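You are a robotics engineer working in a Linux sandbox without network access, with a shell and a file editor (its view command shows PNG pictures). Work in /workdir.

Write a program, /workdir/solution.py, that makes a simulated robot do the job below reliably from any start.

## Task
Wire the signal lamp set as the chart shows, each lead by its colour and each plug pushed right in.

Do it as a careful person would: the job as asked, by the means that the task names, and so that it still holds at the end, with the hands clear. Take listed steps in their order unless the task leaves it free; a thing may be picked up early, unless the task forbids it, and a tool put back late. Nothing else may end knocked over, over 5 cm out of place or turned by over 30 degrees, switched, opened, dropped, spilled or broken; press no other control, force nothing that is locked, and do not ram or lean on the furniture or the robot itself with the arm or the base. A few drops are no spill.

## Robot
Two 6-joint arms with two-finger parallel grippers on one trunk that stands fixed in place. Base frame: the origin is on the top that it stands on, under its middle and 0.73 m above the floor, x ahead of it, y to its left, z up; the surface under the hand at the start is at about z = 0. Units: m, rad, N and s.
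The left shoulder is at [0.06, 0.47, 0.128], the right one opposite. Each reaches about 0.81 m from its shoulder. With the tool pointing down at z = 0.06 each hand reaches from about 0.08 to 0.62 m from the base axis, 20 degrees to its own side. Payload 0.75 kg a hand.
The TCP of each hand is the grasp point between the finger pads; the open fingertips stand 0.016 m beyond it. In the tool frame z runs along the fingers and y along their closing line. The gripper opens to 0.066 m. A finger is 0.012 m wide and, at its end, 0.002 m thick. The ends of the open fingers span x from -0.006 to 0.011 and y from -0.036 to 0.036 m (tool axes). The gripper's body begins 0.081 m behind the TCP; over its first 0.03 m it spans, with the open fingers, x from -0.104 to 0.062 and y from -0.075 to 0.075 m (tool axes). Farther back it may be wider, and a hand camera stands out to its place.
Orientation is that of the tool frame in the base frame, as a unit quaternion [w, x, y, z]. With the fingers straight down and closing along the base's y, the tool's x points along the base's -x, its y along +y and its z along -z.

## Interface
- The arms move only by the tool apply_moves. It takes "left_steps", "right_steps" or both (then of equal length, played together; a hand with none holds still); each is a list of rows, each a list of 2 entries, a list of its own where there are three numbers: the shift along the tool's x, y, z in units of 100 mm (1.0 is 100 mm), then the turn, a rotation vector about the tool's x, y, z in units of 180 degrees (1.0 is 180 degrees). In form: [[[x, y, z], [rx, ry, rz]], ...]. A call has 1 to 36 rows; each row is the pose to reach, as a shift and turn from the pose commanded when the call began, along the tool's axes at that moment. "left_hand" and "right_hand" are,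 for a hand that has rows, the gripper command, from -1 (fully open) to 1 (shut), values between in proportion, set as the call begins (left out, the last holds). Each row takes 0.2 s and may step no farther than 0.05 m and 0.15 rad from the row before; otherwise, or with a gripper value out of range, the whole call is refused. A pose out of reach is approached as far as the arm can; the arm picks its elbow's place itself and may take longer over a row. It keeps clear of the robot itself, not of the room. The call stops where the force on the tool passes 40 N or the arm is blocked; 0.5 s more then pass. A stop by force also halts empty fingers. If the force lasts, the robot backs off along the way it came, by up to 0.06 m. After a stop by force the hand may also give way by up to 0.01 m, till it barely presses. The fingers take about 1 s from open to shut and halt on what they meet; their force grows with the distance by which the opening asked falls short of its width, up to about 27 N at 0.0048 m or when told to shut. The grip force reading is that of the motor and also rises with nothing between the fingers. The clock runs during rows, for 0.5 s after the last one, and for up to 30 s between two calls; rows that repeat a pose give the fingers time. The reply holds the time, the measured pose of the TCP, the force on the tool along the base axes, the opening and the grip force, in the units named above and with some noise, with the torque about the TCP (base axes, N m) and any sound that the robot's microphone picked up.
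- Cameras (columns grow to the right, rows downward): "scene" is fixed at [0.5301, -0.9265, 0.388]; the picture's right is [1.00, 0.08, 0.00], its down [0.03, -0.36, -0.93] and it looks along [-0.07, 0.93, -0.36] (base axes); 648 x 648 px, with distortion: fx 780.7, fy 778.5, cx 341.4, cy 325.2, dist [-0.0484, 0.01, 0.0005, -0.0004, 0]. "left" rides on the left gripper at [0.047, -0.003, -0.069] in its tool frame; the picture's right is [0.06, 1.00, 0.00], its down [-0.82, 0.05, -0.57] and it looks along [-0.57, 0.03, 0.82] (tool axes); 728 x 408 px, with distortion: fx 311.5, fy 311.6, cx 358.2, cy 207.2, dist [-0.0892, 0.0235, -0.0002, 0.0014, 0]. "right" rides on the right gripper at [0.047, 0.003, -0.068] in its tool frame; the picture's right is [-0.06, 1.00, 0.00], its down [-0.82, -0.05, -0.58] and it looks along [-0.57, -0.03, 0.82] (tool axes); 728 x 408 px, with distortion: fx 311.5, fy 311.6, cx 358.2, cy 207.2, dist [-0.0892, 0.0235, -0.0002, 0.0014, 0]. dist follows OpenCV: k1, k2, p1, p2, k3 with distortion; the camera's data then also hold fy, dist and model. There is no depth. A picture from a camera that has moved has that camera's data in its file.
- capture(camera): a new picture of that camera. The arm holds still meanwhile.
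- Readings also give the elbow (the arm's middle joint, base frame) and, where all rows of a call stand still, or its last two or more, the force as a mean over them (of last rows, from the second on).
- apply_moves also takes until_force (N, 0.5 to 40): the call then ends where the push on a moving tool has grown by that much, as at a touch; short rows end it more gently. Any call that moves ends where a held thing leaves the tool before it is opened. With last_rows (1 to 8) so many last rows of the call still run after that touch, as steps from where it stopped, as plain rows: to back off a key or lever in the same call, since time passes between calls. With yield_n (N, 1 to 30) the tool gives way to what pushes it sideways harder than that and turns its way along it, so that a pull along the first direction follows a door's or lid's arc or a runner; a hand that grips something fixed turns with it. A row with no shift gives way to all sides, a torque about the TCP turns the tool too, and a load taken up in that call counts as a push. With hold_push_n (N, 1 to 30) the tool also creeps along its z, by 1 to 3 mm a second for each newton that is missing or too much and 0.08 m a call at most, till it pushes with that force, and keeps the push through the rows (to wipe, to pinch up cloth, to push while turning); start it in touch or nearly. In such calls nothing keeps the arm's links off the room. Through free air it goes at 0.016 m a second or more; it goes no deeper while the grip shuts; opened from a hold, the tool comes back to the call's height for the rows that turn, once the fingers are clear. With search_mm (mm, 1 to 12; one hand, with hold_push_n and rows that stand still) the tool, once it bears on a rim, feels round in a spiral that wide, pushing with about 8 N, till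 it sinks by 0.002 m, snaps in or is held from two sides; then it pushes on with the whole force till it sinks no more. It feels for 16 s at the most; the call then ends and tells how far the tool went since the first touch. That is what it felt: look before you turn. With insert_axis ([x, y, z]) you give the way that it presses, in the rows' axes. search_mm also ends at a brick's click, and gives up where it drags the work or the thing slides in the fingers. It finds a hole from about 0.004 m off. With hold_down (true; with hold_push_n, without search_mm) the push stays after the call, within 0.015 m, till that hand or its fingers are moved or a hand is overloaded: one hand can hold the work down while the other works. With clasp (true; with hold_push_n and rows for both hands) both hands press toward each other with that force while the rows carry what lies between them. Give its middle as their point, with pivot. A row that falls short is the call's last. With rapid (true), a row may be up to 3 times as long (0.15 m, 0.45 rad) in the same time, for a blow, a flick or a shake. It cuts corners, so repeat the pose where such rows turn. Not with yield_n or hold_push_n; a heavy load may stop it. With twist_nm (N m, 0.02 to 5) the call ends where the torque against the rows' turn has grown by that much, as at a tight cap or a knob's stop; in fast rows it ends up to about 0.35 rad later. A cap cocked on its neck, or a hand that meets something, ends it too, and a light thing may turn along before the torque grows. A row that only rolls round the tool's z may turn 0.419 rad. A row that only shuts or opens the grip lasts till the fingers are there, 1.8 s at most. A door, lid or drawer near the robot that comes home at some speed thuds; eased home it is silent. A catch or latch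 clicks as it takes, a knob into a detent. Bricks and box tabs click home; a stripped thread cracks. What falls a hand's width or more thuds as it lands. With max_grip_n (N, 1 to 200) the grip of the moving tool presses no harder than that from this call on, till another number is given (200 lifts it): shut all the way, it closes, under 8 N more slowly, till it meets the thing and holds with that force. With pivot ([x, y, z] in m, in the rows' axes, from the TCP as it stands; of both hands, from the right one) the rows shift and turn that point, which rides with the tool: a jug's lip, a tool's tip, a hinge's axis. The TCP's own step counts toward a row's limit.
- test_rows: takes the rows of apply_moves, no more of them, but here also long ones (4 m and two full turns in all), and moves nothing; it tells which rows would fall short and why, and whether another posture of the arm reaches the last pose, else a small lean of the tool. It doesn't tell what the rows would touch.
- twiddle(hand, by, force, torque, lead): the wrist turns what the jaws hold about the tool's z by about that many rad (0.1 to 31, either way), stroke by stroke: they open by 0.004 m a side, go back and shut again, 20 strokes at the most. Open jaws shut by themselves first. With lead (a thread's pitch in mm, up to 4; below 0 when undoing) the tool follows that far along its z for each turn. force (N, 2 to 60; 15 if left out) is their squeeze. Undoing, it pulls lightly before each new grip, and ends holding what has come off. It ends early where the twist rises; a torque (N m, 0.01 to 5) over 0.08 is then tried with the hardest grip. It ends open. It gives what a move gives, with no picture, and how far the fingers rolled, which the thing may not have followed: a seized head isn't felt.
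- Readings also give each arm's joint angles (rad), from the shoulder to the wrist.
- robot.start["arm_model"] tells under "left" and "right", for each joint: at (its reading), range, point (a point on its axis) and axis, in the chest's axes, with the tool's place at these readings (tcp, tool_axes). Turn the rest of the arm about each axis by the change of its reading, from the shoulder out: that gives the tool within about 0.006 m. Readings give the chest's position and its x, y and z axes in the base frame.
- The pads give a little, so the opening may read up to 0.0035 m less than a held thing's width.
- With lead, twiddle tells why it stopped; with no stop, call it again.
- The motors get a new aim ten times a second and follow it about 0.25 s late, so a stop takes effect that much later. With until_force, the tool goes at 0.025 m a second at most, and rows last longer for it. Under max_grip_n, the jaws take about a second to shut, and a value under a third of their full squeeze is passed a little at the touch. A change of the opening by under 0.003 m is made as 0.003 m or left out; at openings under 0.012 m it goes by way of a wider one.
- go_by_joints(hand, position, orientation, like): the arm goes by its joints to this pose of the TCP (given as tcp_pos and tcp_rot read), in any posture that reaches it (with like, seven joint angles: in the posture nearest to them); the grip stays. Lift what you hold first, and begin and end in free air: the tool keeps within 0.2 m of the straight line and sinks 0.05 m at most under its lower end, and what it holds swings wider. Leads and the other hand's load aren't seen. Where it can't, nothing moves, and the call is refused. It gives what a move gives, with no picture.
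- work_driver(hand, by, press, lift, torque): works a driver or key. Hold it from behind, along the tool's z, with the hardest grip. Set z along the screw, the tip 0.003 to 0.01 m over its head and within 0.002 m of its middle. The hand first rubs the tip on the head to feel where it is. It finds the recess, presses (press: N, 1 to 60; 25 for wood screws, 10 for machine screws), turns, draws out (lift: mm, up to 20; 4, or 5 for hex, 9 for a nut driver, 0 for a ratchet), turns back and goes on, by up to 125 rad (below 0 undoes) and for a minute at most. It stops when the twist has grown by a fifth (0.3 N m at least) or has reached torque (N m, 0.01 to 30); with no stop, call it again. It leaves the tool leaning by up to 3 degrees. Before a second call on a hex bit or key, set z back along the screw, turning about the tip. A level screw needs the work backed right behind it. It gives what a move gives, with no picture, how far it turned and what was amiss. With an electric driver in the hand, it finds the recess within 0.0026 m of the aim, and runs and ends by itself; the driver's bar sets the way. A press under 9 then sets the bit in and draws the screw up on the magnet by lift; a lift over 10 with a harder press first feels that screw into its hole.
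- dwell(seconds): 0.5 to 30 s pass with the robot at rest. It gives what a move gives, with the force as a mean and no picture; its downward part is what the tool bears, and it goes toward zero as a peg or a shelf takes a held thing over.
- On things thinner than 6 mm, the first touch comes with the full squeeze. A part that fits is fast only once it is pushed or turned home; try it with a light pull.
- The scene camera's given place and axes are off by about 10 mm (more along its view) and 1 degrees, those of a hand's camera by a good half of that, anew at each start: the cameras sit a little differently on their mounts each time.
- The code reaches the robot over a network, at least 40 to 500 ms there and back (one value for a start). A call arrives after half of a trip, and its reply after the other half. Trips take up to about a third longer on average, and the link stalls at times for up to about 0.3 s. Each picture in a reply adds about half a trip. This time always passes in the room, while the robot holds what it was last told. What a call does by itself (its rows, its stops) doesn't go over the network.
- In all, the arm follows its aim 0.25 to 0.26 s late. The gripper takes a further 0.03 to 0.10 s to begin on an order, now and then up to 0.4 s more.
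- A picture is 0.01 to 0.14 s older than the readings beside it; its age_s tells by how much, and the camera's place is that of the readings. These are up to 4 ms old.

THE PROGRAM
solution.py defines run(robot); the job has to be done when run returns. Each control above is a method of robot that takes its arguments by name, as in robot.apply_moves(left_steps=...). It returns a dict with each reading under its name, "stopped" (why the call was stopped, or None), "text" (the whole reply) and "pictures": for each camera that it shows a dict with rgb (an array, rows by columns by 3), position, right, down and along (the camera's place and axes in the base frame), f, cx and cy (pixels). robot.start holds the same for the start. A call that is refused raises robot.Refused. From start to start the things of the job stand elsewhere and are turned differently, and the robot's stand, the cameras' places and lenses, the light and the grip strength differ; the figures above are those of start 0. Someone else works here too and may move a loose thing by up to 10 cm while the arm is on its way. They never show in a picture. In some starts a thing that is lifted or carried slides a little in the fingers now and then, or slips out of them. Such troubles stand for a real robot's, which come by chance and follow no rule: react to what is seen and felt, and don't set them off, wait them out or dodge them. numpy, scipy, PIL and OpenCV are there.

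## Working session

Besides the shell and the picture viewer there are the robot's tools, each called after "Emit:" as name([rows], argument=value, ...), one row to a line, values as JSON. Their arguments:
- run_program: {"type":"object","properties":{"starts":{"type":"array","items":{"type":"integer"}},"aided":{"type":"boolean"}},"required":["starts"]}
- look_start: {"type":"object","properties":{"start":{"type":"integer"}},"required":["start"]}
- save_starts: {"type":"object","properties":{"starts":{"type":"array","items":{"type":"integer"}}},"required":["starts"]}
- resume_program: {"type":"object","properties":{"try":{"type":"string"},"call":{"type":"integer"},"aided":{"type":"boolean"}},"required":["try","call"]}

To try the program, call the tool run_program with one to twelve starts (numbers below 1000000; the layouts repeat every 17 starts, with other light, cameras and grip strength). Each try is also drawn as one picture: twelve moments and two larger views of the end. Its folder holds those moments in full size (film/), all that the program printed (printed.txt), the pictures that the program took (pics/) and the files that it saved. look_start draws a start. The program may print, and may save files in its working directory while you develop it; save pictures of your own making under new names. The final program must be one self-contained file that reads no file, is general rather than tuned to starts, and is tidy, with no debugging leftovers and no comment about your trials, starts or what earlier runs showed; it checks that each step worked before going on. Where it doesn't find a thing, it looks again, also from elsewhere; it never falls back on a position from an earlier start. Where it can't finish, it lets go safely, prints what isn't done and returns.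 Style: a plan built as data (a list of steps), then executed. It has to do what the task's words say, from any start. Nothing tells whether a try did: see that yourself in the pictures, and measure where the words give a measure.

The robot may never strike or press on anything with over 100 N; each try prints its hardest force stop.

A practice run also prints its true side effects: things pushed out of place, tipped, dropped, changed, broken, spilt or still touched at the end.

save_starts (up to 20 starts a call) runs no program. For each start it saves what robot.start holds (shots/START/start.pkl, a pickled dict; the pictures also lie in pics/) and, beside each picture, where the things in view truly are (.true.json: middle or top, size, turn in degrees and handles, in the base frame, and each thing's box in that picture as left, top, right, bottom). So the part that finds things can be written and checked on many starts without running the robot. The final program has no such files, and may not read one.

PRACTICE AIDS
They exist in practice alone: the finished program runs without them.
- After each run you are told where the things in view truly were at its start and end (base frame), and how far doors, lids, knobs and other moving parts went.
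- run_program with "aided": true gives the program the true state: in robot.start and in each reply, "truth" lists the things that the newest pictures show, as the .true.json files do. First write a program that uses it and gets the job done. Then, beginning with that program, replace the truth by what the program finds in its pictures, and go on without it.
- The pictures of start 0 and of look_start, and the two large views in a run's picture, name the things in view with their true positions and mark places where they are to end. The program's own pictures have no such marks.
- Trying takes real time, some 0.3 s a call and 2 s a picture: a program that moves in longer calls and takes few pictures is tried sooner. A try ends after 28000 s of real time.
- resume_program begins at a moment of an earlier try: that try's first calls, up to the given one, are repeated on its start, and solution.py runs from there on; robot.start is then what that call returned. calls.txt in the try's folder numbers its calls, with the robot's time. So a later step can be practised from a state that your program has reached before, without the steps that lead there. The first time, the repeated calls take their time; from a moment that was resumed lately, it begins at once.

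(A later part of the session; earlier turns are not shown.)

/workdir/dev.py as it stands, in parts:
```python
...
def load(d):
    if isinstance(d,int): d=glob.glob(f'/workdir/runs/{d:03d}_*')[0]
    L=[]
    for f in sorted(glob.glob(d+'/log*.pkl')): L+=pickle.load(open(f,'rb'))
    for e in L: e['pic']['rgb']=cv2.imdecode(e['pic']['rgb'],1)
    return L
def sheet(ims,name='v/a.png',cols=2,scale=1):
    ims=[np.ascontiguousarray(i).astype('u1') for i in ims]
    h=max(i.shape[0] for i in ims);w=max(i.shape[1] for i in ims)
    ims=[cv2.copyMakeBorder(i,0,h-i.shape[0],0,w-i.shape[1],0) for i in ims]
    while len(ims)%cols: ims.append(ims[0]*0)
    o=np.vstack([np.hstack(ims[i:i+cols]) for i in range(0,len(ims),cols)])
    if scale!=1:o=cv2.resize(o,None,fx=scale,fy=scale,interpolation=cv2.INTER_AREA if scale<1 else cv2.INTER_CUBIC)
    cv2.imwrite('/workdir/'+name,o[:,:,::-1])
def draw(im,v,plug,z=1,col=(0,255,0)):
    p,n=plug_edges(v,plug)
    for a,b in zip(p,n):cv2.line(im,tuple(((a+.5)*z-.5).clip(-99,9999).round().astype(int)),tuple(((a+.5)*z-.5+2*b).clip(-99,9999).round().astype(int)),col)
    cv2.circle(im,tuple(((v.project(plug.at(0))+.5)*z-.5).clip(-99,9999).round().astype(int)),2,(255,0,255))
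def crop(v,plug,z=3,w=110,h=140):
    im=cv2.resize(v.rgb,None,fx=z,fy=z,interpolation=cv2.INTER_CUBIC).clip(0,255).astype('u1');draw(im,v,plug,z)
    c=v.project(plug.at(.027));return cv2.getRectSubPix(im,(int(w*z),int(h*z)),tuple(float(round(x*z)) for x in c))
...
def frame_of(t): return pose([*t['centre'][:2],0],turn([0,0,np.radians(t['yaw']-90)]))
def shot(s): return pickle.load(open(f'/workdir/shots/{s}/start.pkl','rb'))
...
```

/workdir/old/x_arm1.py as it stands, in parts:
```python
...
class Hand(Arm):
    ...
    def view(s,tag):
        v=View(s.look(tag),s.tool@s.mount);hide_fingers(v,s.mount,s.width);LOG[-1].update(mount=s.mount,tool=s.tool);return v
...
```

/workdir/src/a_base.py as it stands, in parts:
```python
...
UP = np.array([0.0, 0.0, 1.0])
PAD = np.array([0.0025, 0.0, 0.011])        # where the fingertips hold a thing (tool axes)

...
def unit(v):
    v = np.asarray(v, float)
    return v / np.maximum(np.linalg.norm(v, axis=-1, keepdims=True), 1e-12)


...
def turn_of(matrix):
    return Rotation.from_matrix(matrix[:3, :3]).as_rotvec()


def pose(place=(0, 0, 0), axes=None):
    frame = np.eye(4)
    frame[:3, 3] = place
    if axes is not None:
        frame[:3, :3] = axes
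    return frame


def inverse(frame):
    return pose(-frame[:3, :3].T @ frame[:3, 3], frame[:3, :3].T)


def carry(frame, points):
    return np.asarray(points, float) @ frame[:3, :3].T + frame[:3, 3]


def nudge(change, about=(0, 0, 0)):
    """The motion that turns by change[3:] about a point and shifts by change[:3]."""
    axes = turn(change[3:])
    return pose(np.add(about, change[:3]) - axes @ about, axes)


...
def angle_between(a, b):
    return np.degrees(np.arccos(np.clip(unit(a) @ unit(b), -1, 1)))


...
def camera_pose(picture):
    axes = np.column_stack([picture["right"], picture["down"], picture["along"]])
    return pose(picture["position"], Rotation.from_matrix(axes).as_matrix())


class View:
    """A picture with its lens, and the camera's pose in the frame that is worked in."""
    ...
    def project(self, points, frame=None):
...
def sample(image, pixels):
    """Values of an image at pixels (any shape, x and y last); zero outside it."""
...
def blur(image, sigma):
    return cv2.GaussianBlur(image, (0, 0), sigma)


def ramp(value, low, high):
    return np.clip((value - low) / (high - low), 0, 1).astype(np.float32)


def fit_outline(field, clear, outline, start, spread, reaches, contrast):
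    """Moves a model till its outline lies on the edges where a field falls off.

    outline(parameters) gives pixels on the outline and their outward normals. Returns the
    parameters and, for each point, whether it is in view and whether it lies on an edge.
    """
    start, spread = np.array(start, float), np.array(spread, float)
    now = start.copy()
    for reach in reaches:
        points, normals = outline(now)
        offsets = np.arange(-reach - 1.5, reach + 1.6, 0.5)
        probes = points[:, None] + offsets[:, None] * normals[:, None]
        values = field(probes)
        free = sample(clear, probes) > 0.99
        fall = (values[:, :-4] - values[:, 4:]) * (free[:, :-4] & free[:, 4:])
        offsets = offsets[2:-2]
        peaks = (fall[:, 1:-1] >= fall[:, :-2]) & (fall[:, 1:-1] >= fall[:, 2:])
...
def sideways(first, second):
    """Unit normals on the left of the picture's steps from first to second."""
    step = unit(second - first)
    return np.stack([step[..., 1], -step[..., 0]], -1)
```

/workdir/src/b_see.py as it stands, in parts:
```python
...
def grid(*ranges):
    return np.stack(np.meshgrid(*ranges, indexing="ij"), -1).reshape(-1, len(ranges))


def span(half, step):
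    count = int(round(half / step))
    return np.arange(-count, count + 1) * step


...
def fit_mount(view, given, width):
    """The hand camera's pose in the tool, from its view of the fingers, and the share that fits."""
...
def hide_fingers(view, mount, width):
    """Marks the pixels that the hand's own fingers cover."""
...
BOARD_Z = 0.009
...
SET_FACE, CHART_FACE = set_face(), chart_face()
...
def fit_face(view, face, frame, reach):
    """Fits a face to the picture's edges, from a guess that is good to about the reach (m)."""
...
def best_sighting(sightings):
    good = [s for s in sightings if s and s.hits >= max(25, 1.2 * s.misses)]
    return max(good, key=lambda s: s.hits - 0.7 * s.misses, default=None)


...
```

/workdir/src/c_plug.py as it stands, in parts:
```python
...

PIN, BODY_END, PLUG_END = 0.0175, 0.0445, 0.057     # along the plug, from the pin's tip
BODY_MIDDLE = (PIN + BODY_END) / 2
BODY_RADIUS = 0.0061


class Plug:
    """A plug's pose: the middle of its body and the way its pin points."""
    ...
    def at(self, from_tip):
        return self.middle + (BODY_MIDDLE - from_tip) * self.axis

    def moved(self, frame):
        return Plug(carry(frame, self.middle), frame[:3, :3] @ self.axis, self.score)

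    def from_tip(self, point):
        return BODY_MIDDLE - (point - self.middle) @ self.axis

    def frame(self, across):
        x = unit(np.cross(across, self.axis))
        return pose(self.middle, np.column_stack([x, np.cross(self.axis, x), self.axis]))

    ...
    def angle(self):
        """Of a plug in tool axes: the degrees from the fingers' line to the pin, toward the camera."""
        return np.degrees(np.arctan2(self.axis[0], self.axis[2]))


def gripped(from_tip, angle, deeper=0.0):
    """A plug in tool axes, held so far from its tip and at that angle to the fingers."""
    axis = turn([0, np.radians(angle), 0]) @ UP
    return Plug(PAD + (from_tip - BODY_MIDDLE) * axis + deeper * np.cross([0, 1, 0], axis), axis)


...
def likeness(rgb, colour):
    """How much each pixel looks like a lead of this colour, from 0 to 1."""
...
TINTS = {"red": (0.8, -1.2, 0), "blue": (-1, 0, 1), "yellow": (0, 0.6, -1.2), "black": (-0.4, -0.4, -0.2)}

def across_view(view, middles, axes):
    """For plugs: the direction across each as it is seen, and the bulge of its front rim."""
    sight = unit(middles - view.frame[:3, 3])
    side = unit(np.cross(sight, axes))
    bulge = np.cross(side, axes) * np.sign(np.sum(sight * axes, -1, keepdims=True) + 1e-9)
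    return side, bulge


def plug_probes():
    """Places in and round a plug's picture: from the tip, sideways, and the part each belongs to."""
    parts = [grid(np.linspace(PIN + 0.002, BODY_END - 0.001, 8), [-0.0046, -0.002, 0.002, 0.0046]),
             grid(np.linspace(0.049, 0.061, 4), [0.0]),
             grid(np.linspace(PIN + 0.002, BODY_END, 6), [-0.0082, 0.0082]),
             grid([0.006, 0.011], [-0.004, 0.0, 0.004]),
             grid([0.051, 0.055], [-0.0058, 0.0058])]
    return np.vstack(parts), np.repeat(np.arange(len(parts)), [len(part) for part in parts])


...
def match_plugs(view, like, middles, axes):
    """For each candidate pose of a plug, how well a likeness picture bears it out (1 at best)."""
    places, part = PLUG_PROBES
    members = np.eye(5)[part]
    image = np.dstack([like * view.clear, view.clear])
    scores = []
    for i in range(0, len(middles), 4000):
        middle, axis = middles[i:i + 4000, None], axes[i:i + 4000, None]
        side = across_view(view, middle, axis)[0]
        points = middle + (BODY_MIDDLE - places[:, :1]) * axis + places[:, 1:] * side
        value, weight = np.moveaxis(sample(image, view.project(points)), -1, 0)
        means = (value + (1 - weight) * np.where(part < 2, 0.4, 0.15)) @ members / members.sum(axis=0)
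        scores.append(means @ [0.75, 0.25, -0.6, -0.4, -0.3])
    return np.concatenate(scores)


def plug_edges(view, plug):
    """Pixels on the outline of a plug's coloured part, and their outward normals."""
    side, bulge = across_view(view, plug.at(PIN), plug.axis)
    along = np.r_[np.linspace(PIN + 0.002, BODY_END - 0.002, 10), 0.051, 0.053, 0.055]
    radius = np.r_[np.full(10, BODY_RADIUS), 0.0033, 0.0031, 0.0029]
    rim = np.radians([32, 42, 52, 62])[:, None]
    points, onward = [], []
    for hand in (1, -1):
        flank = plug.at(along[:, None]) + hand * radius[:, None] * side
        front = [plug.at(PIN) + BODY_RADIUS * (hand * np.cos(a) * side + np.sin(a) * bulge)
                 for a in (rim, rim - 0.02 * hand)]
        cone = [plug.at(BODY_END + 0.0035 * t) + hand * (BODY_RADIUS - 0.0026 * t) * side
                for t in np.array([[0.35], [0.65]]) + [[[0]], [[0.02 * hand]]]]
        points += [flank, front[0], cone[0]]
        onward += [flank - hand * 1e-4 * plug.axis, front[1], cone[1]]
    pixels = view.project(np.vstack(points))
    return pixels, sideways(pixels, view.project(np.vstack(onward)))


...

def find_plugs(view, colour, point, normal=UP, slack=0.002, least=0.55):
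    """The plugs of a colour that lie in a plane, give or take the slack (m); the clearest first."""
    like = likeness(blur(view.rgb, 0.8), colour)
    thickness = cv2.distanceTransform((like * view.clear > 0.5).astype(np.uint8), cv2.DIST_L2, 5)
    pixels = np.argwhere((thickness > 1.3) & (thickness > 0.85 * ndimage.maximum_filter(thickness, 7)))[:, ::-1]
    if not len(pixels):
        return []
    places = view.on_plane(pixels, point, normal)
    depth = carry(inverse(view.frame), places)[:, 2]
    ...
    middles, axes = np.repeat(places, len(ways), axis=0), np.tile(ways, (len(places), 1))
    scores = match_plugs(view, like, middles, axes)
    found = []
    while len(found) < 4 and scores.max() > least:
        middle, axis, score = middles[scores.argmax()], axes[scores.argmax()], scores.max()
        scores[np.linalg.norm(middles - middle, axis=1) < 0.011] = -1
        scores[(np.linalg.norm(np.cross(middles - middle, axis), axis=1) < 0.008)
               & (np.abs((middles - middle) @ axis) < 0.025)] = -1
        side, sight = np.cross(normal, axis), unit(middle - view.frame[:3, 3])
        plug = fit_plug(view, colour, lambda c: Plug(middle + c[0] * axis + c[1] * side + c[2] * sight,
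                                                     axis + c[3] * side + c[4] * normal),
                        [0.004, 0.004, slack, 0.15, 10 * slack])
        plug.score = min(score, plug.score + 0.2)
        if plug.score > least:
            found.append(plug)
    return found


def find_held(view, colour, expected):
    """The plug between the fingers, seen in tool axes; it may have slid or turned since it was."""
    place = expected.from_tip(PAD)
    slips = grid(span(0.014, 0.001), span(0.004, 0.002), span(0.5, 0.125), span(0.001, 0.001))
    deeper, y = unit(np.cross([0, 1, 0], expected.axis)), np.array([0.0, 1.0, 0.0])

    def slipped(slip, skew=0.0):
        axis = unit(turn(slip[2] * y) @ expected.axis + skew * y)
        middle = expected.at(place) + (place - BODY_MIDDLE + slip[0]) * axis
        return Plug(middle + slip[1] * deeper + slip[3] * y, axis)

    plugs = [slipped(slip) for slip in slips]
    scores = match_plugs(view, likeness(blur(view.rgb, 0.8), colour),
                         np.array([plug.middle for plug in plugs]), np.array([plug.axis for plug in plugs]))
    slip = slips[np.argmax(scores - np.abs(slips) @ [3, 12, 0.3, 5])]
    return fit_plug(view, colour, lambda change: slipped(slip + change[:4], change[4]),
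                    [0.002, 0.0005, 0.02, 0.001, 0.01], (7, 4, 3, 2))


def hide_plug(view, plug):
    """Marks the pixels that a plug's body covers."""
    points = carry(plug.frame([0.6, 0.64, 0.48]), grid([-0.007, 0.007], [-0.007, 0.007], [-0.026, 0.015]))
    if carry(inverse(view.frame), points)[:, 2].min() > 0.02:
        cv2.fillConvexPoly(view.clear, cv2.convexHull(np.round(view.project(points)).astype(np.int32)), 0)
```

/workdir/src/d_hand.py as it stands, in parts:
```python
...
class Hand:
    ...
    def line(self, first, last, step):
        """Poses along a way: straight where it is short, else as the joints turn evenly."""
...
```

View /workdir/v/a.png

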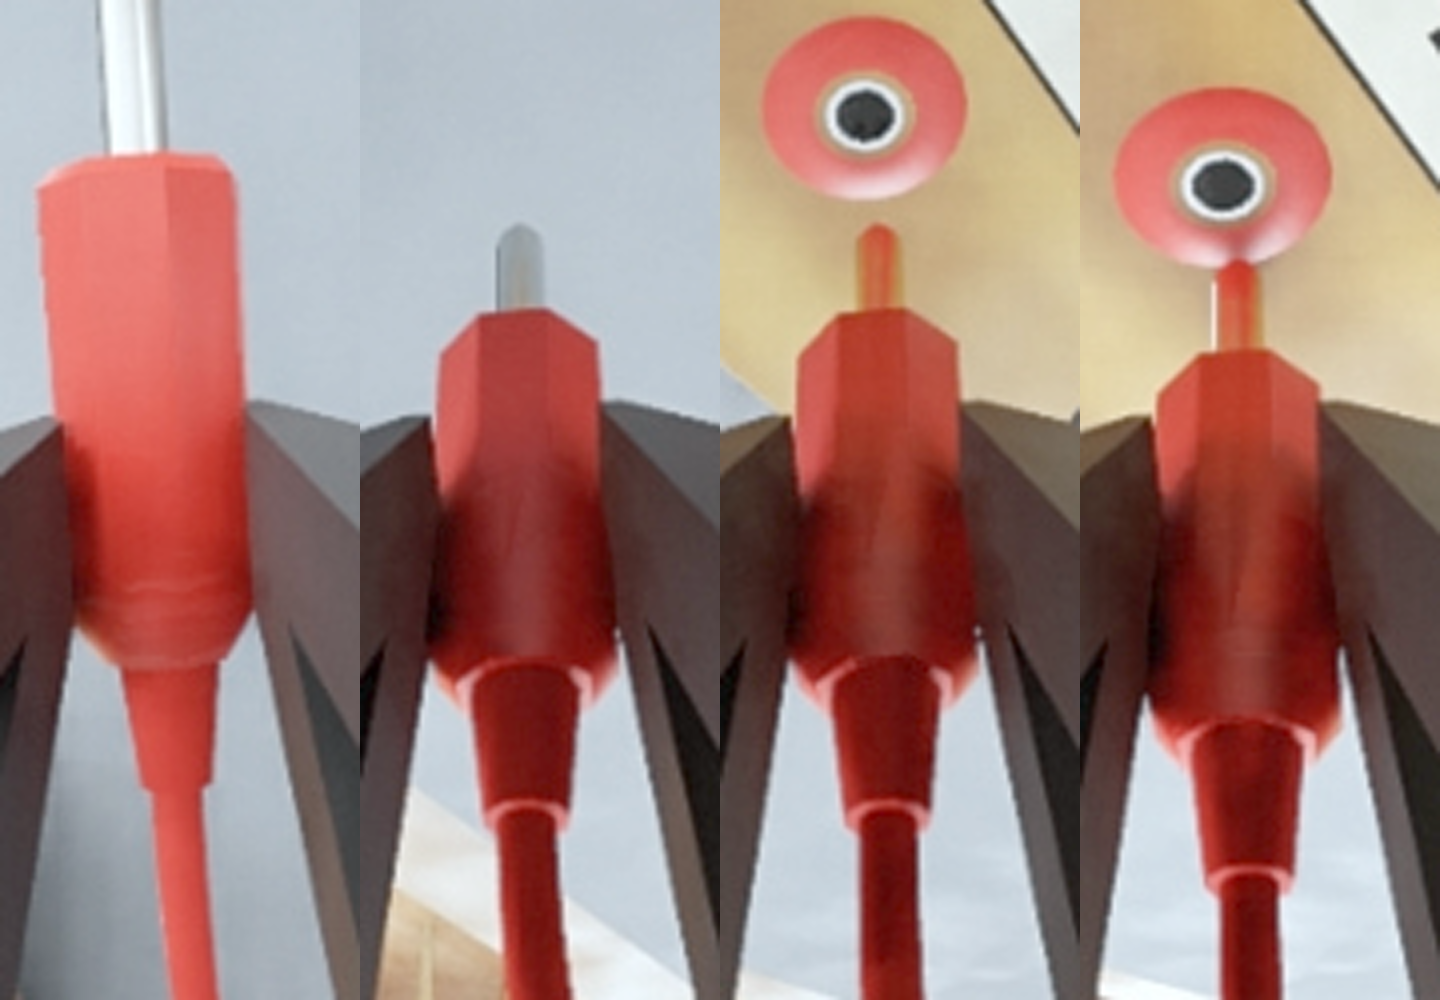

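```bash
cd /workdir
cat > t1.py <<'E'
from dev import *
L=load(15);ims=[]
for i in (10,11,12):
    e=L[i];v=View(e['pic'],e['tool']@e['mount']);hide_fingers(v,e['mount'],e['width'])
    for p in find_plugs(v,'red',(BOARD_Z+BODY_RADIUS)*UP)[:2 if i>10 else 1]:
        side=across_view(v,p.middle,p.axis)[0]
        g=grid(np.arange(-.009,.009,.00005),np.arange(-.004,.064,.00005))
        pts=p.at(g[:,1:])+g[:,:1]*side
        im=sample(v.rgb,v.project(pts)).reshape(360,-1,3).clip(0,255).astype('u1').copy()
        for k in range(0,64,2):cv2.line(im,(80+k*20,0),(80+k*20,20 if k%10==0 else 8),(0,0,0))
        for k in range(-8,9,2):cv2.line(im,(0,180+20*k),(10,180+20*k),(0,0,0))
        print(i,angle_between(p.middle-v.frame[:3,3],p.axis),np.linalg.norm(p.middle-v.frame[:3,3]),p.middle,p.axis)
        ims.append(im)
sheet(ims[1:],cols=1,scale=.75)
E
python t1.py
```

```text
10 76.167784695616 0.2688194596550965 [ 0.4892 -0.3289  0.0169] [ 0.9948 -0.1019  0.0001]
11 91.35940918177069 0.14070061480865337 [ 0.493  -0.2705  0.0172] [ 0.9951 -0.099   0.0009]
11 90.24325770972109 0.1465446742610239 [ 0.4886 -0.3275  0.0166] [ 0.9916 -0.1295 -0.0007]
12 88.10115796344563 0.09594855676899472 [ 0.493  -0.2713  0.0189] [ 0.9948 -0.102   0.0007]
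12 88.37399881850824 0.10527772850480756 [ 0.4883 -0.3274  0.0168] [ 0.9977 -0.0674 -0.0014]
```

View /workdir/v/a.png

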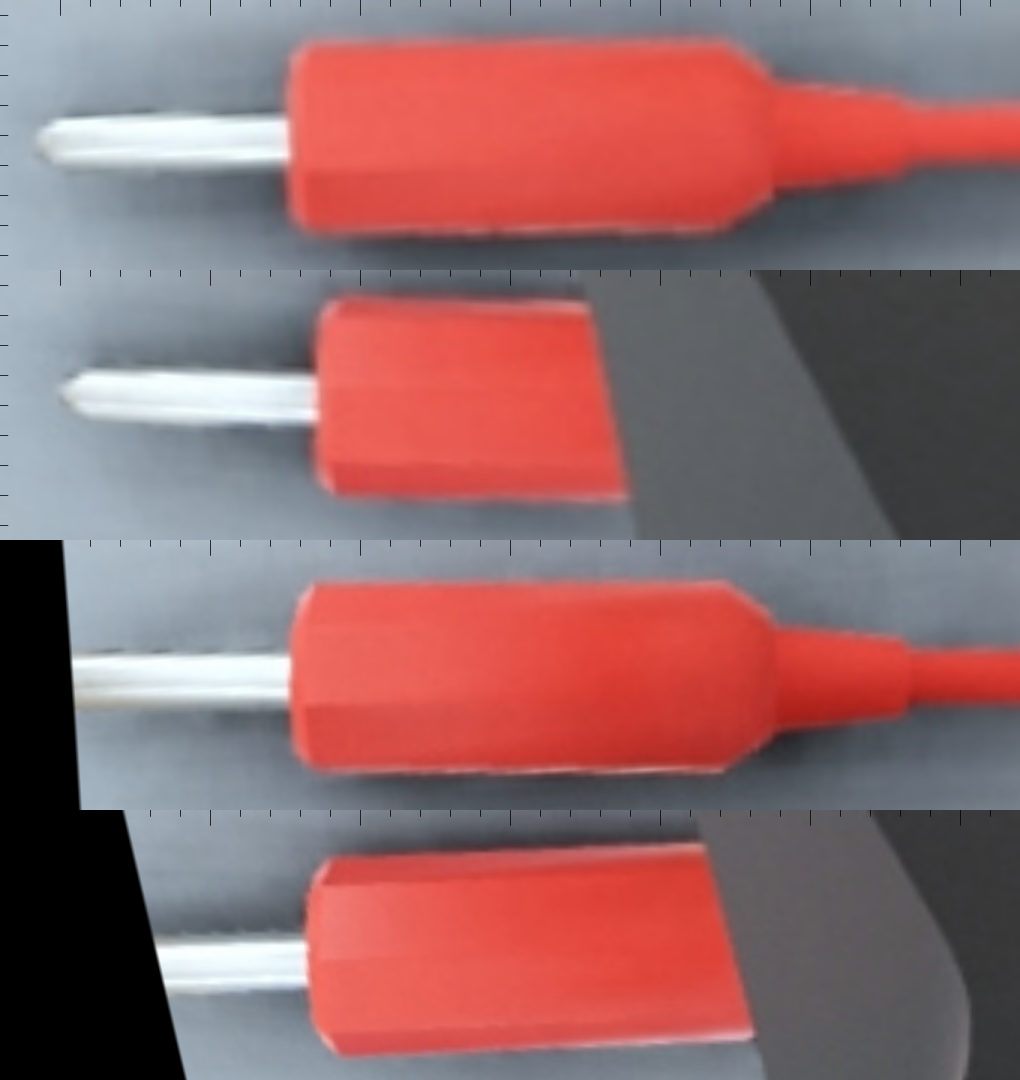

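```bash
cd /workdir
cat > t1.py <<'E'
from dev import *
L=load(15)
print({k:v for k,v in L[5]['pic'].items() if k!='rgb'})
for i,e in enumerate(L):
    if 'read' in e:
        r=camera_pose(e['pic'])@inverse(e['given']);print(i,e['tag'],((r-e['read'])[:3,3]*1e3).round(1),np.degrees(turn_of(r@inverse(e['read']))).round(2))
s=shot(1);print({k:v for k,v in s.items() if k not in('pictures','text','arm_model','truth')})
E
python t1.py; head -70 runs/015_start1/calls.txt | cut -c1-100 | tail -30
```

```text
{'position': array([ 0.3341, -0.1686,  0.2962]), 'right': array([-0.1125,  0.9936, -0.0085]), 'down': array([0.7263, 0.088 , 0.6817]), 'along': array([ 0.6782,  0.0705, -0.7316]), 'f': 311.5, 'cx': 358.2, 'cy': 207.2, 'fy': 311.6, 'dist': array([-0.0892,  0.0235, -0.0002,  0.0014,  0.    ]), 'model': 'radial', 'age_s': 0.028}
2 find_set [ 0.2 -0.3  0.4] [ 0.02  0.01 -0.04]
3 find_set [-0.1  0.5 -1. ] [ 0.29  0.09 -0.11]
4 find_set [-0.3  0.  -0.2] [ 0.2  -0.02 -0.13]
5 find_set [ 0.3  0.4 -0. ] [-0.02 -0.07 -0.06]
6 find_set [ 0.  -0.1 -0.2] [ 0.04 -0.08  0.11]
7 find_set [-0.  -0.1 -0.5] [-0.05 -0.19  0.04]
10 pick/seek [0.  0.1 0.1] [ 0.15 -0.14  0.1 ]
11 pick [ 0.3 -0.1 -0.2] [ 0.07 -0.18  0.13]
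12 pick [0.2 0.2 0. ] [ 0.17 -0.22  0.03]
13 pick/check_grip [-0.6  0.3  0.4] [0.12 0.04 0.14]
14 make_upright/swing/check_grip [-0.2  0.6  0.5] [ 0.13 -0.03  0.07]
15 plug_in/check_grip [ 0.2  0.1 -0. ] [ 0.13 -0.14  0.06]
16 plug_in/check_grip [-0.4  0.  -0.2] [-0.01 -0.06  0.15]
17 plug_in/check_grip [-0.1  0.2  0.3] [-0.09 -0.01  0.11]
{'stopped': None, 'clock': 0.0, 'left_tcp_pos': [0.3346, 0.1107, 0.2286], 'left_tcp_rot': [-0.008, 0.003, 1.0, 0.01], 'left_ft_force': [0.0, -0.1, 0.0], 'left_wrist_torque': [0.0, 0.01, 0.0], 'left_grip_width': 0.066, 'left_gripper_force': 0.0, 'left_joint angles': [0.918, 0.354, 0.0, 1.086, 0.002, 1.728, 0.909], 'left_elbow': [0.1571, 0.343, 0.3888], 'right_tcp_pos': [0.3153, -0.1578, 0.2724], 'right_tcp_rot': [-0.008, -0.003, 1.0, -0.009], 'right_ft_force': [0.2, 0.9, 0.4], 'right_wrist_torque': [0.01, 0.03, 0.05], 'right_grip_width': 0.066, 'right_gripper_force': 0.0, 'right_joint angles': [0.885, 0.187, 0.0, 1.182, 0.002, 1.796, 0.878], 'right_elbow': [0.1321, -0.382, 0.412], 'chest position': [0.0, 0.0003, 0.1281], 'chest axes': [[1.0, -0.0003, 0.0], [0.0003, 1.0, 0.0], [0.0, 0.0, 1.0]]}
29 74.5 s apply_moves
30 75.7 s apply_moves
31 77.4 s apply_moves
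32 78.8 s apply_moves
33 80.6 s apply_moves
34 82.2 s apply_moves
35 82.7 s capture
36 90.9 s apply_moves
37 92.6 s apply_moves
38 94.5 s apply_moves
39 97.1 s apply_moves
40 99.3 s apply_moves
41 101.5 s apply_moves
42 104.3 s apply_moves
43 106.0 s apply_moves
44 107.7 s apply_moves
45 108.2 s capture
46 112.8 s apply_moves
47 113.3 s capture
48 115.1 s apply_moves
49 115.6 s capture
50 117.2 s apply_moves
51 135.1 s apply_moves
52 135.5 s capture
53 141.3 s apply_moves
54 146.3 s apply_moves
55 151.4 s apply_moves
56 156.4 s apply_moves
57 161.5 s apply_moves
58 166.4 s apply_moves
```

```bash
cd /workdir && cat > t1.py <<'E'
from dev import *
R=[]
for s in range(17):
    S=shot(s)
    for h in('left','right'):
        q=S[h+'_tcp_rot'];T=pose(S[h+'_tcp_pos'],Rotation.from_quat([*q[1:],q[0]]).as_matrix())
        v=View(S['pictures'][h]);g=inverse(T)@v.frame
        m,sh=fit_mount(v,g,S[h+'_grip_width']);d=inverse(g)@m
        R.append(np.r_[d[:3,3]*1e3,np.degrees(turn_of(d)),sh,g[:3,3]*1e3,v.focal[0],S[h+'_grip_width']*1e3])
R=np.array(R);np.set_printoptions(precision=1);print(R[:12]);print(R.mean(0),R.std(0))
E
python t1.py; sed -n 1,80p t_ba.py
```

```text
[[ -0.7   0.7  12.2   0.2   0.5   0.    1.   46.6  -2.8 -70.2 311.5  65.9]
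 [  2.    2.6   6.5  -0.2  -0.4  -0.4   1.   45.9   1.5 -66.9 311.5  65.9]
 [  2.4  -0.5   6.1  -0.    0.5  -0.    1.   46.7  -2.6 -69.9 311.5  66. ]
 [  2.6   5.5   9.6   0.2  -0.    0.1   1.   46.1   1.7 -66.9 311.5  66. ]
 [  1.7  -4.6  -1.9   0.3   0.7   0.7   1.   46.9  -2.4 -70.2 311.5  66. ]
 [  7.6  -0.1  -2.9  -0.1   0.   -0.3   1.   45.8   1.9 -66.9 311.5  66. ]
 [ -3.7   0.6  -9.5   0.1   0.2  -0.2   0.9  46.8  -2.6 -70.1 311.5  66.1]
 [ -1.3   4.5   1.7  -0.1  -0.4   0.    0.9  46.    1.8 -67.  311.5  66.1]
 [ -0.9  -4.8   1.7  -0.1   0.2   0.    1.   46.8  -2.6 -70.2 311.5  66. ]
 [  3.2   1.6  -1.   -0.   -0.5  -0.    1.   46.3   1.4 -67.1 311.5  66. ]
 [  0.4  -0.1  14.9   0.2  -0.2  -0.5   1.   46.6  -2.7 -70.2 311.5  65.9]
 [ -1.4  -1.8  -4.4   0.2  -0.4   0.3   1.   45.8   1.8 -66.8 311.5  65.9]]
[  0.3  -0.    0.7   0.1   0.1   0.    1.   46.4  -0.5 -68.5 311.5  66. ] [3.  3.2 7.3 0.2 0.4 0.4 0.  0.4 2.1 1.6 0.  0.1]
from dev import *
from scipy.optimize import least_squares
P={c:[] for c in COLOURS}
for s in range(17):
    T=[t for t in json.load(open(f'shots/{s}/pics/000_scene.true.json'))['things']]
    g=lambda n:sorted([t['centre'] for t in T if t['name']==n],key=lambda c:c[1])
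    if sum(len(g(c+' plug')) for c in COLOURS)<8:continue
    yaw=np.mean([t['yaw'] for t in T if 'plug' in t['name'] or 'signal' in t['name']])
    F=pose([*g('signal lamp set')[0][:2],0],turn([0,0,np.radians(yaw-90)]))
    for c in COLOURS:P[c].append(carry(inverse(F),g(c+' plug')))
P={c:np.mean(P[c],0) for c in P};print({c:P[c].round(4).tolist() for c in P})
O=[]
for st in(1,3,7,16):
    L=load(f'runs/003_start{st}');F=frame_of(things(st)['signal lamp set'])
    for h in('left','right'):
        E=[e for e in L if e['cam']==h]
        M,q=fit_mount(View(E[0]['pic']),E[0]['given'],E[0]['width'])
        for e in E:
            rd=camera_pose(e['pic'])@inverse(e['given'])
            v=View(e['pic'],rd@M);hide_fingers(v,M,e['width'])
            a=find_face(v,SET_FACE,slid(F,span(.03,.006),span(.03,.006),span(.07,.035)))
            if not a or a.hits<max(90,6*a.misses):continue
            v.frame=inverse(a.frame)@v.frame;X=[];U=[]
            for c in('red','blue','yellow'):
                for p in find_plugs(v,c,.015*UP,slack=.005):
                    t=min(P[c],key=lambda t:np.linalg.norm(t-p.middle))
                    if p.score>.9:X.append(t);U.append(v.project(p.at(.0285)));print(st,h[0],c,((p.at(.0285)-t)*1e3).round(1),round(np.linalg.norm(t-v.frame[:3,3]),2),end=' | ')
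            if X:
                k=sample(v.clear,v.project(SET_FACE.edge))>.5;O.append((v,SET_FACE.edge[k][::4],v.project(SET_FACE.edge[k][::4]),np.array(X),np.array(U)))
def res(x):
    o=[]
    for i,(v,e,eu,X,U) in enumerate(O):
        C=v.frame@nudge(x[4+6*i:10+6*i])
        o+=[(v.project(e*[1+x[0],1+x[1],1]+[x[2],0,x[3]],C)-eu).ravel(),(v.project(X,C)-U).ravel()]
    return np.concatenate(o)
r=least_squares(res,np.zeros(4+6*len(O)),x_scale=.01);print('\n',len(O),r.x[:4],np.std(r.fun))
```

```bash
cd /workdir && cp -r src old/src_015 && python - <<'E'
s=open('src/c_plug.py').read()
s=s.replace('''PIN, BODY_END, PLUG_END = 0.0175, 0.0445, 0.057     # along the plug, from the pin's tip
BODY_MIDDLE = (PIN + BODY_END) / 2
BODY_RADIUS = 0.0061
''','''PIN, BODY_END, PLUG_END = 0.017, 0.045, 0.057       # along the plug, from the pin's tip
BODY_MIDDLE = (PIN + BODY_END) / 2
BODY_RADIUS = 0.006
# The eight-sided body, the sleeve, the pin and the cord's start, as rings: place and radius.
PLUG_PARTS = ([(PIN, 0.0054), (0.018, 0.0065), (BODY_END, 0.0065), (0.048, 0.0043)],
              [(0.048, 0.0035), (PLUG_END, 0.0027)],
              [(0.0, 0.0005), (0.0018, 0.002), (PIN, 0.002)],
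              [(PLUG_END, 0.0024), (0.065, 0.003)])
''')
a=s.index('def across_view');b=s.index('def plug_probes')
s=s[:a]+s[b:]
s=s.replace("side = across_view(view, middle, axis)[0]","side = unit(np.cross(middle - view.frame[:3, 3], axis))")
a=s.index('def plug_edges');b=s.index('def find_plugs')
s=s[:a]+'''def silhouette(view, frame):
    """Points on a plug's outline in its own frame, points a little farther round, and which are the pin's."""
    angles = np.radians(np.arange(22.5, 360, 45))
    hulls = []
    for rings in PLUG_PARTS:
        corners = np.array([[r * np.cos(a), r * np.sin(a), BODY_MIDDLE - at] for at, r in rings for a in angles])
        pixels = view.project(carry(frame, corners)).astype(np.float32)
        order = cv2.convexHull(pixels, returnPoints=False).ravel()
        hulls.append((corners[order], pixels[order]))
    rows = []
    for part, (corners, pixels) in enumerate(hulls[:3]):
        others = [hull[1] for hull in hulls if hull[1] is not pixels]
        for i in range(len(corners)):
            step, seen_step = corners[i] - corners[i - 1], pixels[i] - pixels[i - 1]
            count = int(np.sqrt(np.linalg.norm(seen_step)) + 0.3) * (np.linalg.norm(seen_step) > 2)
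            for share in (np.arange(count) + 0.5) / max(count, 1):
                pixel = (pixels[i - 1] + share * seen_step).tolist()
                if all(cv2.pointPolygonTest(other, pixel, True) < -1 for other in others):
                    rows.append((corners[i - 1] + share * step, corners[i], part == 2))
    return map(np.array, zip(*rows))


def fit_plug(view, colour, frame, spread, reaches=(5, 3, 2, 2)):
    """Fits a plug to the picture's edges, from a guess of its frame that is good to the spread."""
    soft = blur(view.rgb, 0.7)
    change = np.zeros(6)
    for some in (reaches[:2], reaches[2:]):
        points, onward, on_pin = silhouette(view, frame @ nudge(change))

        def outline(change):
            placed = frame @ nudge(change)
            pixels = view.project(carry(placed, points))
            return pixels, sideways(pixels, view.project(carry(placed, onward)))

        def field(probes):
            rgb = sample(soft, probes)
            mirrored = np.linalg.norm(rgb - rgb[:, -1:], axis=2)
            return np.where(on_pin[:, None], 0.6 * mirrored, rgb @ TINTS[colour])

        change, seen, fits = fit_outline(field, view.clear, outline, np.zeros(6), spread, some, 12, change)
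    plug = Plug([0, 0, 0], UP, np.sum(seen & fits) / max(np.sum(seen), 12)).moved(frame @ nudge(change))
    plug.dbg = (outline(change), seen, fits, change)
    return plug


'''+s[b:]
a=s.index('        side, sight = np.cross(normal');b=s.index('        plug.score = min(score')
s=s[:a]+'''        plug = fit_plug(view, colour, Plug(middle, axis).frame(normal), [0.004, slack, 0.004, 10 * slack, 0.15, 0.1])
'''+s[b:]
a=s.index('def find_held');b=s.index('def hide_plug')
s=s[:a]+'''def find_held(view, colour, expected):
    """The plug between the fingers, seen in tool axes; it may have slid or turned since it was."""
    def surprise(plug):
        return (4 * abs(plug.from_tip(PAD) - expected.from_tip(PAD)) + 0.003 * abs(plug.angle - expected.angle)
                + 10 * abs(plug.depth - expected.depth))

    plugs = [gripped(*grip) for grip in grid(np.arange(0.014, 0.052, 0.001), expected.angle + span(40, 4),
                                             [-0.006, -0.003, 0.0, 0.003])]
    tips, ends = (np.array([plug.at(place) for plug in plugs]) for place in (0, BODY_END))
    scores = match_plugs(view, likeness(blur(view.rgb, 0.8), colour),
                         np.array([plug.middle for plug in plugs]), unit(tips - ends))
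    scores -= [surprise(plug) for plug in plugs]
    guesses = [expected]
    for _ in range(8):
        best = scores.argmax()
        guesses.append(plugs[best])
        scores[np.linalg.norm(tips - tips[best], axis=1) + np.linalg.norm(ends - ends[best], axis=1) < 0.005] = -9
    fits = [fit_plug(view, colour, guess.frame([0, 1, 0]), [0.003, 0.001, 0.003, 0.02, 0.1, 0.1], (6, 4, 3, 2))
            for guess in guesses]
    return max(fits, key=lambda plug: plug.score - surprise(plug))


'''+s[b:]
s=s.replace('''        return np.degrees(np.arctan2(self.axis[0], self.axis[2]))
''','''        return np.degrees(np.arctan2(self.axis[0], self.axis[2]))

    @property
    def depth(self):
        """Of a plug in tool axes: how far its axis lies from the pads' middle, toward the camera."""
        return (self.middle - PAD) @ np.cross([0, 1, 0], self.axis)
''')
open('src/c_plug.py','w').write(s)
s=open('src/a_base.py').read()
s=s.replace("def fit_outline(field, clear, outline, start, spread, reaches, contrast):","def fit_outline(field, clear, outline, start, spread, reaches, contrast, now=None):")
s=s.replace("    now = start.copy()\n","    now = start if now is None else now\n")
open('src/a_base.py','w').write(s)
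s=open('dev.py').read()
a=s.index("    p,n=plug_edges");b=s.index("def crop")
s=s[:a]+'''    (p,n),seen,fits,_=plug.dbg
    for a,b,s,f in zip(p,n,seen,fits):cv2.line(im,tuple(((a+.5)*z-.5).clip(-99,9999).round().astype(int)),tuple(((a+.5)*z-.5+4*b).clip(-99,9999).round().astype(int)),col if f else (255,0,255) if s else (0,0,255))
'''+s[b:]
open('dev.py','w').write(s)
E
cat > t_held.py <<'E'
from dev import *
import time
ims=[]
for spec in sys.argv[1:]:
    r,c,I=spec.split(':');L=load(glob.glob(f'runs/{r}*')[0])
    for i in map(int,I.split(',')):
        e=L[i];v=View(e['pic'],e['mount']);hide_fingers(v,e['mount'],e['width'])
        x=Plug(*e['held']) if e.get('held') else gripped(.024,25);x=gripped(x.from_tip(PAD),x.angle)
        t=time.time();p=find_held(v,c,x);t=time.time()-t
        o=''
        if e.get('set') is not None:
            w=View(e['pic'],e['tool']@e['mount']);w.clear=v.clear.copy();hide_plug(w,p.moved(e['tool']));s=best_sighting([fit_face(w,SET_FACE,e['set'],.004)])
            T={t['name']:t for t in e['truth'] or []}
            if s:
                q=p.moved(inverse(s.frame)@e['tool']);o='tip %s tilt %.1f'%((q.at(0)*1e3).round(1),angle_between(q.axis,-UP))
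                if 'signal lamp set' in T:
                    q=q.moved(frame_of(T['signal lamp set']));u=min([t for t in e['truth'] if t['name']==c+' plug'],key=lambda t:np.linalg.norm(t['centre']-q.middle));o+='/%d err %s'%(u['tilt'],((q.at(.0285)-u['centre'])*1e3).round(1))
        print(r,i,'%.1f@%.0f -> %.1f@%.1f d%.1f s%.2f roll%.0f t%.1f'%(x.from_tip(PAD)*1e3,x.angle,p.from_tip(PAD)*1e3,p.angle,p.depth*1e3,p.score,np.degrees(p.dbg[3][5]),t),o)
        v.rgb[v.clear<.5,2]+=40;ims.append(crop(v,p,3,70,200))
sheet(ims,cols=min(len(ims),7))
E
python t_held.py 015:red:13,14,15,16,17
```

```text
015 13 39.0@70 -> 39.0@68.1 d-3.0 s0.94 roll-2 t0.4 
015 14 36.6@28 -> 38.0@22.4 d-4.9 s1.00 roll-3 t0.4 
015 15 35.1@28 -> 37.9@22.0 d-4.7 s0.93 roll-2 t0.4 tip [ 56.9 -20.6  61.7] tilt 6.3/5 err [-0.5 -0.9  1. ]
015 16 35.2@28 -> 37.4@28.9 d-3.9 s0.61 roll2 t0.4 tip [ 50.4 -23.2  43.3] tilt 2.0/5 err [-1.3 -1.5  0.8]
015 17 35.2@28 -> 34.2@22.1 d-5.4 s0.92 roll-1 t0.4 tip [ 53.9 -17.8  37.7] tilt 8.5/7 err [-0.3  0.   0.9]
```

View /workdir/v/a.png

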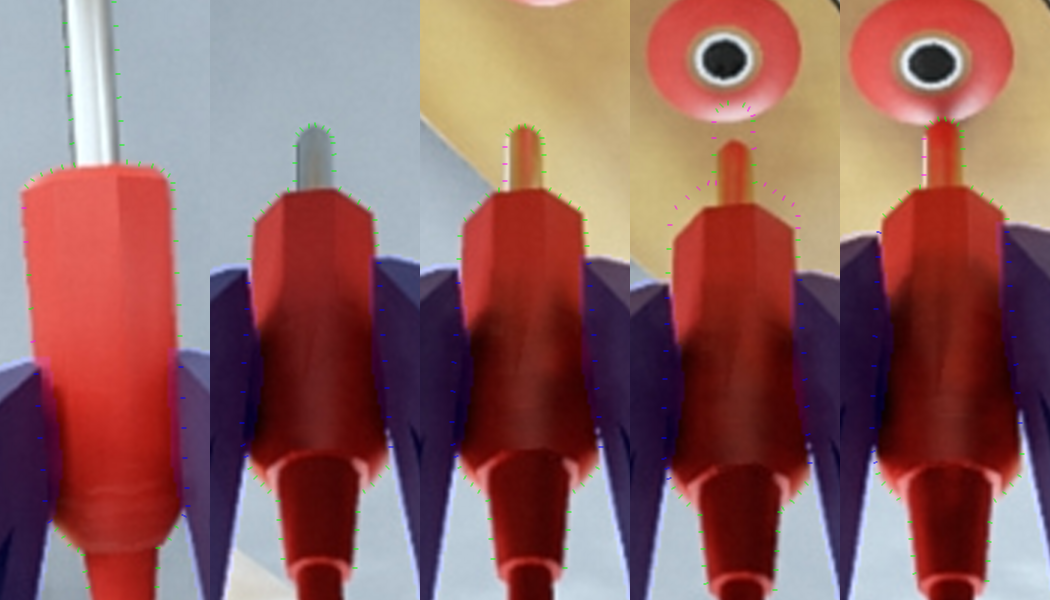

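```bash
cd /workdir && python - <<'E'
s=open('src/c_plug.py').read()
a=s.index('def find_held');b=s.index('def hide_plug')
s=s[:a]+'''def find_held(view, colour, expected):
    """The plug between the fingers, seen in tool axes; it may have slid or turned since it was."""
    def surprise(plug):
        return (4 * abs(plug.from_tip(PAD) - expected.from_tip(PAD)) + 0.003 * abs(plug.angle - expected.angle)
                + 10 * abs(plug.depth - expected.depth))

    first = expected.frame([0, 1, 0])
    slips = grid(span(0.0045, 0.0015), span(0.016, 0.001), span(0.72, 0.06))
    frames = np.array([nudge([*(first[:3, :3] @ [x, 0, z]), 0, angle, 0], PAD) @ first for x, z, angle in slips])
    points, onward, on_pin = silhouette(view, first)
    pixels, farther = (view.project(each[~on_pin] @ frames[:, :3, :3].transpose(0, 2, 1) + frames[:, None, :3, 3])
                       for each in (points, onward))
    image = np.dstack([blur(view.rgb @ np.float32(TINTS[colour]), 1.0), view.clear])
    inner, outer = (sample(image, pixels + away * sideways(pixels, farther)) for away in (-2.5, 2.5))
    shown = inner[..., 1] * outer[..., 1]
    scores = np.mean(shown * ramp(inner[..., 0] - outer[..., 0], 5, 40) + 0.5 * (1 - shown), axis=1)
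    scores -= np.abs(slips) @ [5, 2, 0.1]
    guesses = [first]
    for _ in range(6):
        guesses.append(frames[scores.argmax()])
        scores[np.abs(pixels - pixels[scores.argmax()]).max(axis=(1, 2)) < 6] = -9
    fits = [fit_plug(view, colour, guess, [0.003, 0.001, 0.003, 0.02, 0.1, 0.1], (4, 3, 2, 2)) for guess in guesses]
    return max(fits, key=lambda plug: plug.score - surprise(plug))


'''+s[b:]
open('src/c_plug.py','w').write(s)
s=open('src/a_base.py').read()
s=s.replace("PAD = np.array([0.0025, 0.0, 0.011]) ","PAD = np.array([0.0, 0.0, 0.0125])   ")
open('src/a_base.py','w').write(s)
E
python - <<'E'
from dev import *
for d in sorted(glob.glob('runs/00[4-9]*')+glob.glob('runs/01[0-4]*')):
    try:L=load(d)
    except Exception as x: print(d,x);continue
    print(d,[(i,e.get('width')) for i,e in enumerate(L) if .009<(e.get('width') or 0)<.014],L and [k for k in L[0]])
E
```

```text
runs/004_start1 [(7, 0.0109), (8, 0.0109), (9, 0.0109), (10, 0.0109), (11, 0.0109), (12, 0.0109), (13, 0.0109), (14, 0.0114), (15, 0.0114), (16, 0.0109), (17, 0.0114)] ['tag', 'cam', 'pic', 'read', 'cmd', 'width', 'force', 'q', 'truth', 'given']
runs/005_start1 [(0, 0.0109), (1, 0.0112), (2, 0.0112), (3, 0.0112), (4, 0.0109), (5, 0.0109)] ['tag', 'cam', 'pic', 'read', 'cmd', 'width', 'force', 'q', 'truth', 'given', 'mount', 'tool']
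runs/006_start7 [] []
runs/007_start1 [(0, 0.0109), (1, 0.0109), (2, 0.0114), (3, 0.0114), (4, 0.0114), (5, 0.0109), (6, 0.0109), (7, 0.0109)] ['cam', 'pic', 'truth', 'tag', 'read', 'tool', 'width', 'force', 'mount', 'given']
runs/008_start1 [(0, 0.0109), (1, 0.0109), (2, 0.0117), (3, 0.0117), (4, 0.012), (5, 0.0109), (6, 0.0109), (7, 0.0109)] ['cam', 'pic', 'truth', 'tag', 'read', 'tool', 'width', 'force', 'mount', 'given']
runs/009_start1 [(0, 0.0109), (1, 0.0109), (2, 0.0109), (3, 0.0109), (4, 0.0109), (5, 0.0109), (6, 0.0109), (7, 0.0109), (8, 0.0107), (9, 0.0107)] ['cam', 'pic', 'truth', 'tag', 'read', 'tool', 'width', 'force', 'mount', 'given']
runs/010_start1 [(0, 0.0109), (1, 0.0109), (2, 0.0109), (3, 0.0109), (4, 0.0109), (5, 0.0109)] ['cam', 'pic', 'truth', 'tag', 'read', 'tool', 'width', 'force', 'mount', 'given']
runs/011_start1 [(0, 0.0109), (1, 0.0109), (2, 0.0109), (3, 0.0109), (4, 0.0109), (5, 0.0109), (6, 0.0109)] ['cam', 'pic', 'truth', 'tag', 'read', 'tool', 'width', 'force', 'mount', 'given']
runs/012_start1 [(0, 0.0109), (1, 0.0109), (2, 0.0109), (3, 0.0109), (4, 0.0109), (5, 0.0109), (6, 0.0109)] ['cam', 'pic', 'truth', 'tag', 'read', 'tool', 'width', 'force', 'mount', 'given']
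runs/013_start1 [(0, 0.0109), (1, 0.0109), (2, 0.0109), (3, 0.0109), (4, 0.0109), (5, 0.0109), (6, 0.0109), (7, 0.0109)] ['cam', 'pic', 'truth', 'tag', 'read', 'tool', 'width', 'force', 'mount', 'given']
runs/014_start1 [(0, 0.0109), (1, 0.0109)] ['cam', 'pic', 'truth', 'tag', 'read', 'tool', 'width', 'force', 'mount', 'given']
```

```bash
cd /workdir && sed -i 's/x=Plug(\*e\[.held.\]) if e.get(.held.) else gripped(.024,25)/x=Plug(*e["held"]) if e.get("held") else gripped(.03,30)/' t_held.py && sed -i "s/        o=''/        o='';e.setdefault('set',frame_of(things(1)['signal lamp set']))/" t_held.py && python t_held.py 015:red:13,14,15,16,17 008:yellow:5,7 009:yellow:0,3,6,9 011:yellow:0,6 014:yellow:1
```

```text
015 13 40.8@70 -> 40.7@70.6 d-1.0 s0.92 roll-2 t0.2 
015 14 36.5@28 -> 37.6@22.4 d-2.1 s1.00 roll-2 t0.2 
015 15 34.9@28 -> 37.6@22.3 d-2.1 s0.93 roll-2 t0.2 tip [ 57.  -20.6  61.4] tilt 6.1/5 err [-0.4 -0.7  0.8]
015 16 35.0@28 -> 37.6@22.3 d-2.0 s1.00 roll-2 t0.2 tip [ 53.5 -18.9  43.3] tilt 5.7/5 err [0.  0.1 0.7]
015 17 35.1@28 -> 33.9@22.7 d-2.9 s0.92 roll-1 t0.2 tip [ 53.9 -17.7  37.5] tilt 8.0/7 err [-0.1  0.3  0.7]
008 5 30.0@30 -> 24.9@32.2 d-0.5 s0.90 roll0 t0.2 
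008 7 30.0@30 -> 24.8@32.3 d-0.4 s0.83 roll-3 t0.2 tip [ 53.1 168.9  59.8] tilt 4.9/4 err [ 1.  -0.5  0.2]Traceback (most recent call last):
  File "/workdir/t_held.py", line 12, in <module>
    w=View(e['pic'],e['tool']@e['mount']);w.clear=v.clear.copy();hide_plug(w,p.moved(e['tool']));s=best_sighting([fit_face(w,SET_FACE,e['set'],.004)])
                    ~~~~~~~~~^~~~~~~~~~~
ValueError: matmul: Input operand 1 does not have enough dimensions (has 0, gufunc core with signature (n?,k),(k,m?)->(n?,m?) requires 1)
```

View /workdir/v/a.png

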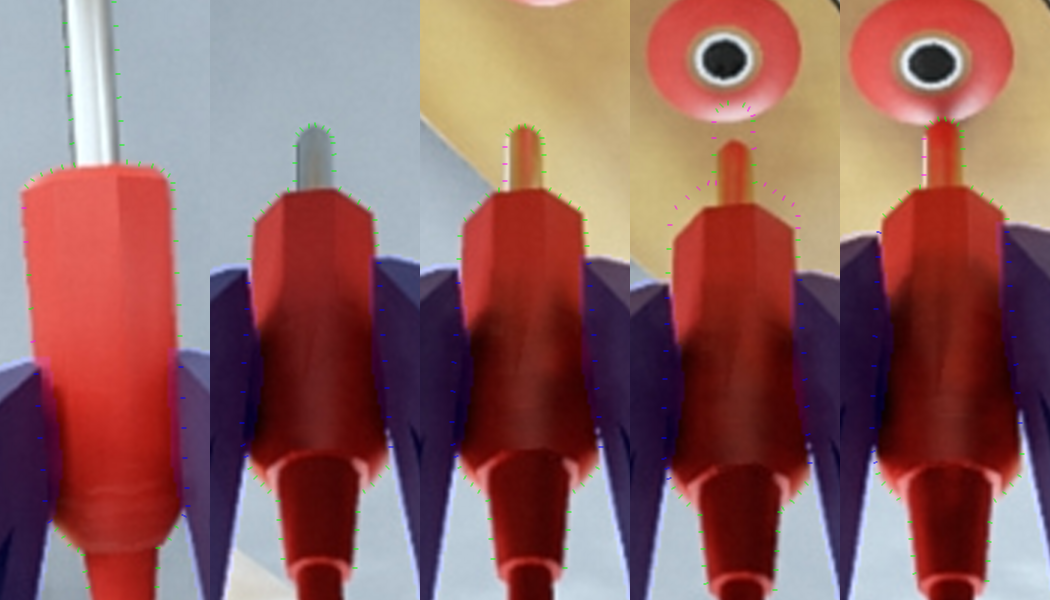

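```bash
cd /workdir && sed -i "s/        o='';/        if e.get('tool') is None or np.ndim(e['tool'])<2:e['tool']=e['read']\n        o='';/; s/s=best_sighting(\[fit_face(w,SET_FACE,e\['set'\],.004)\])/s=best_sighting([fit_face(w,SET_FACE,e['set'],.004)]) or find_face(w,SET_FACE,slid(e['set'],span(.024,.006),span(.024,.006),span(.07,.035)))/" t_held.py && python t_held.py 009:yellow:0,3,6,9 011:yellow:0,3,6 012:yellow:6 013:yellow:3,7 014:yellow:1
```

```text
Traceback (most recent call last):
  File "/workdir/t_held.py", line 13, in <module>
    w=View(e['pic'],e['tool']@e['mount']);w.clear=v.clear.copy();hide_plug(w,p.moved(e['tool']));s=best_sighting([fit_face(w,SET_FACE,e['set'],.004)]) or find_face(w,SET_FACE,slid(e['set'],span(.024,.006),span(.024,.006),span(.07,.035)))
                    ~~~~~~~~~^~~~~~~~~~~
ValueError: matmul: Input operand 1 does not have enough dimensions (has 0, gufunc core with signature (n?,k),(k,m?)->(n?,m?) requires 1)
```

```bash
cd /workdir && sed -i "s/e\['tool'\]=e\['read'\]/e['tool']=camera_pose(e['pic'])@inverse(e['given'])/" t_held.py && python t_held.py 009:yellow:0,3,6,9 011:yellow:0,3,6 012:yellow:6 013:yellow:3,7 014:yellow:1
```

```text
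Traceback (most recent call last):
  File "/workdir/t_held.py", line 13, in <module>
    w=View(e['pic'],e['tool']@e['mount']);w.clear=v.clear.copy();hide_plug(w,p.moved(e['tool']));s=best_sighting([fit_face(w,SET_FACE,e['set'],.004)]) or find_face(w,SET_FACE,slid(e['set'],span(.024,.006),span(.024,.006),span(.07,.035)))
                    ~~~~~~~~~^~~~~~~~~~~
ValueError: matmul: Input operand 1 does not have enough dimensions (has 0, gufunc core with signature (n?,k),(k,m?)->(n?,m?) requires 1)
```

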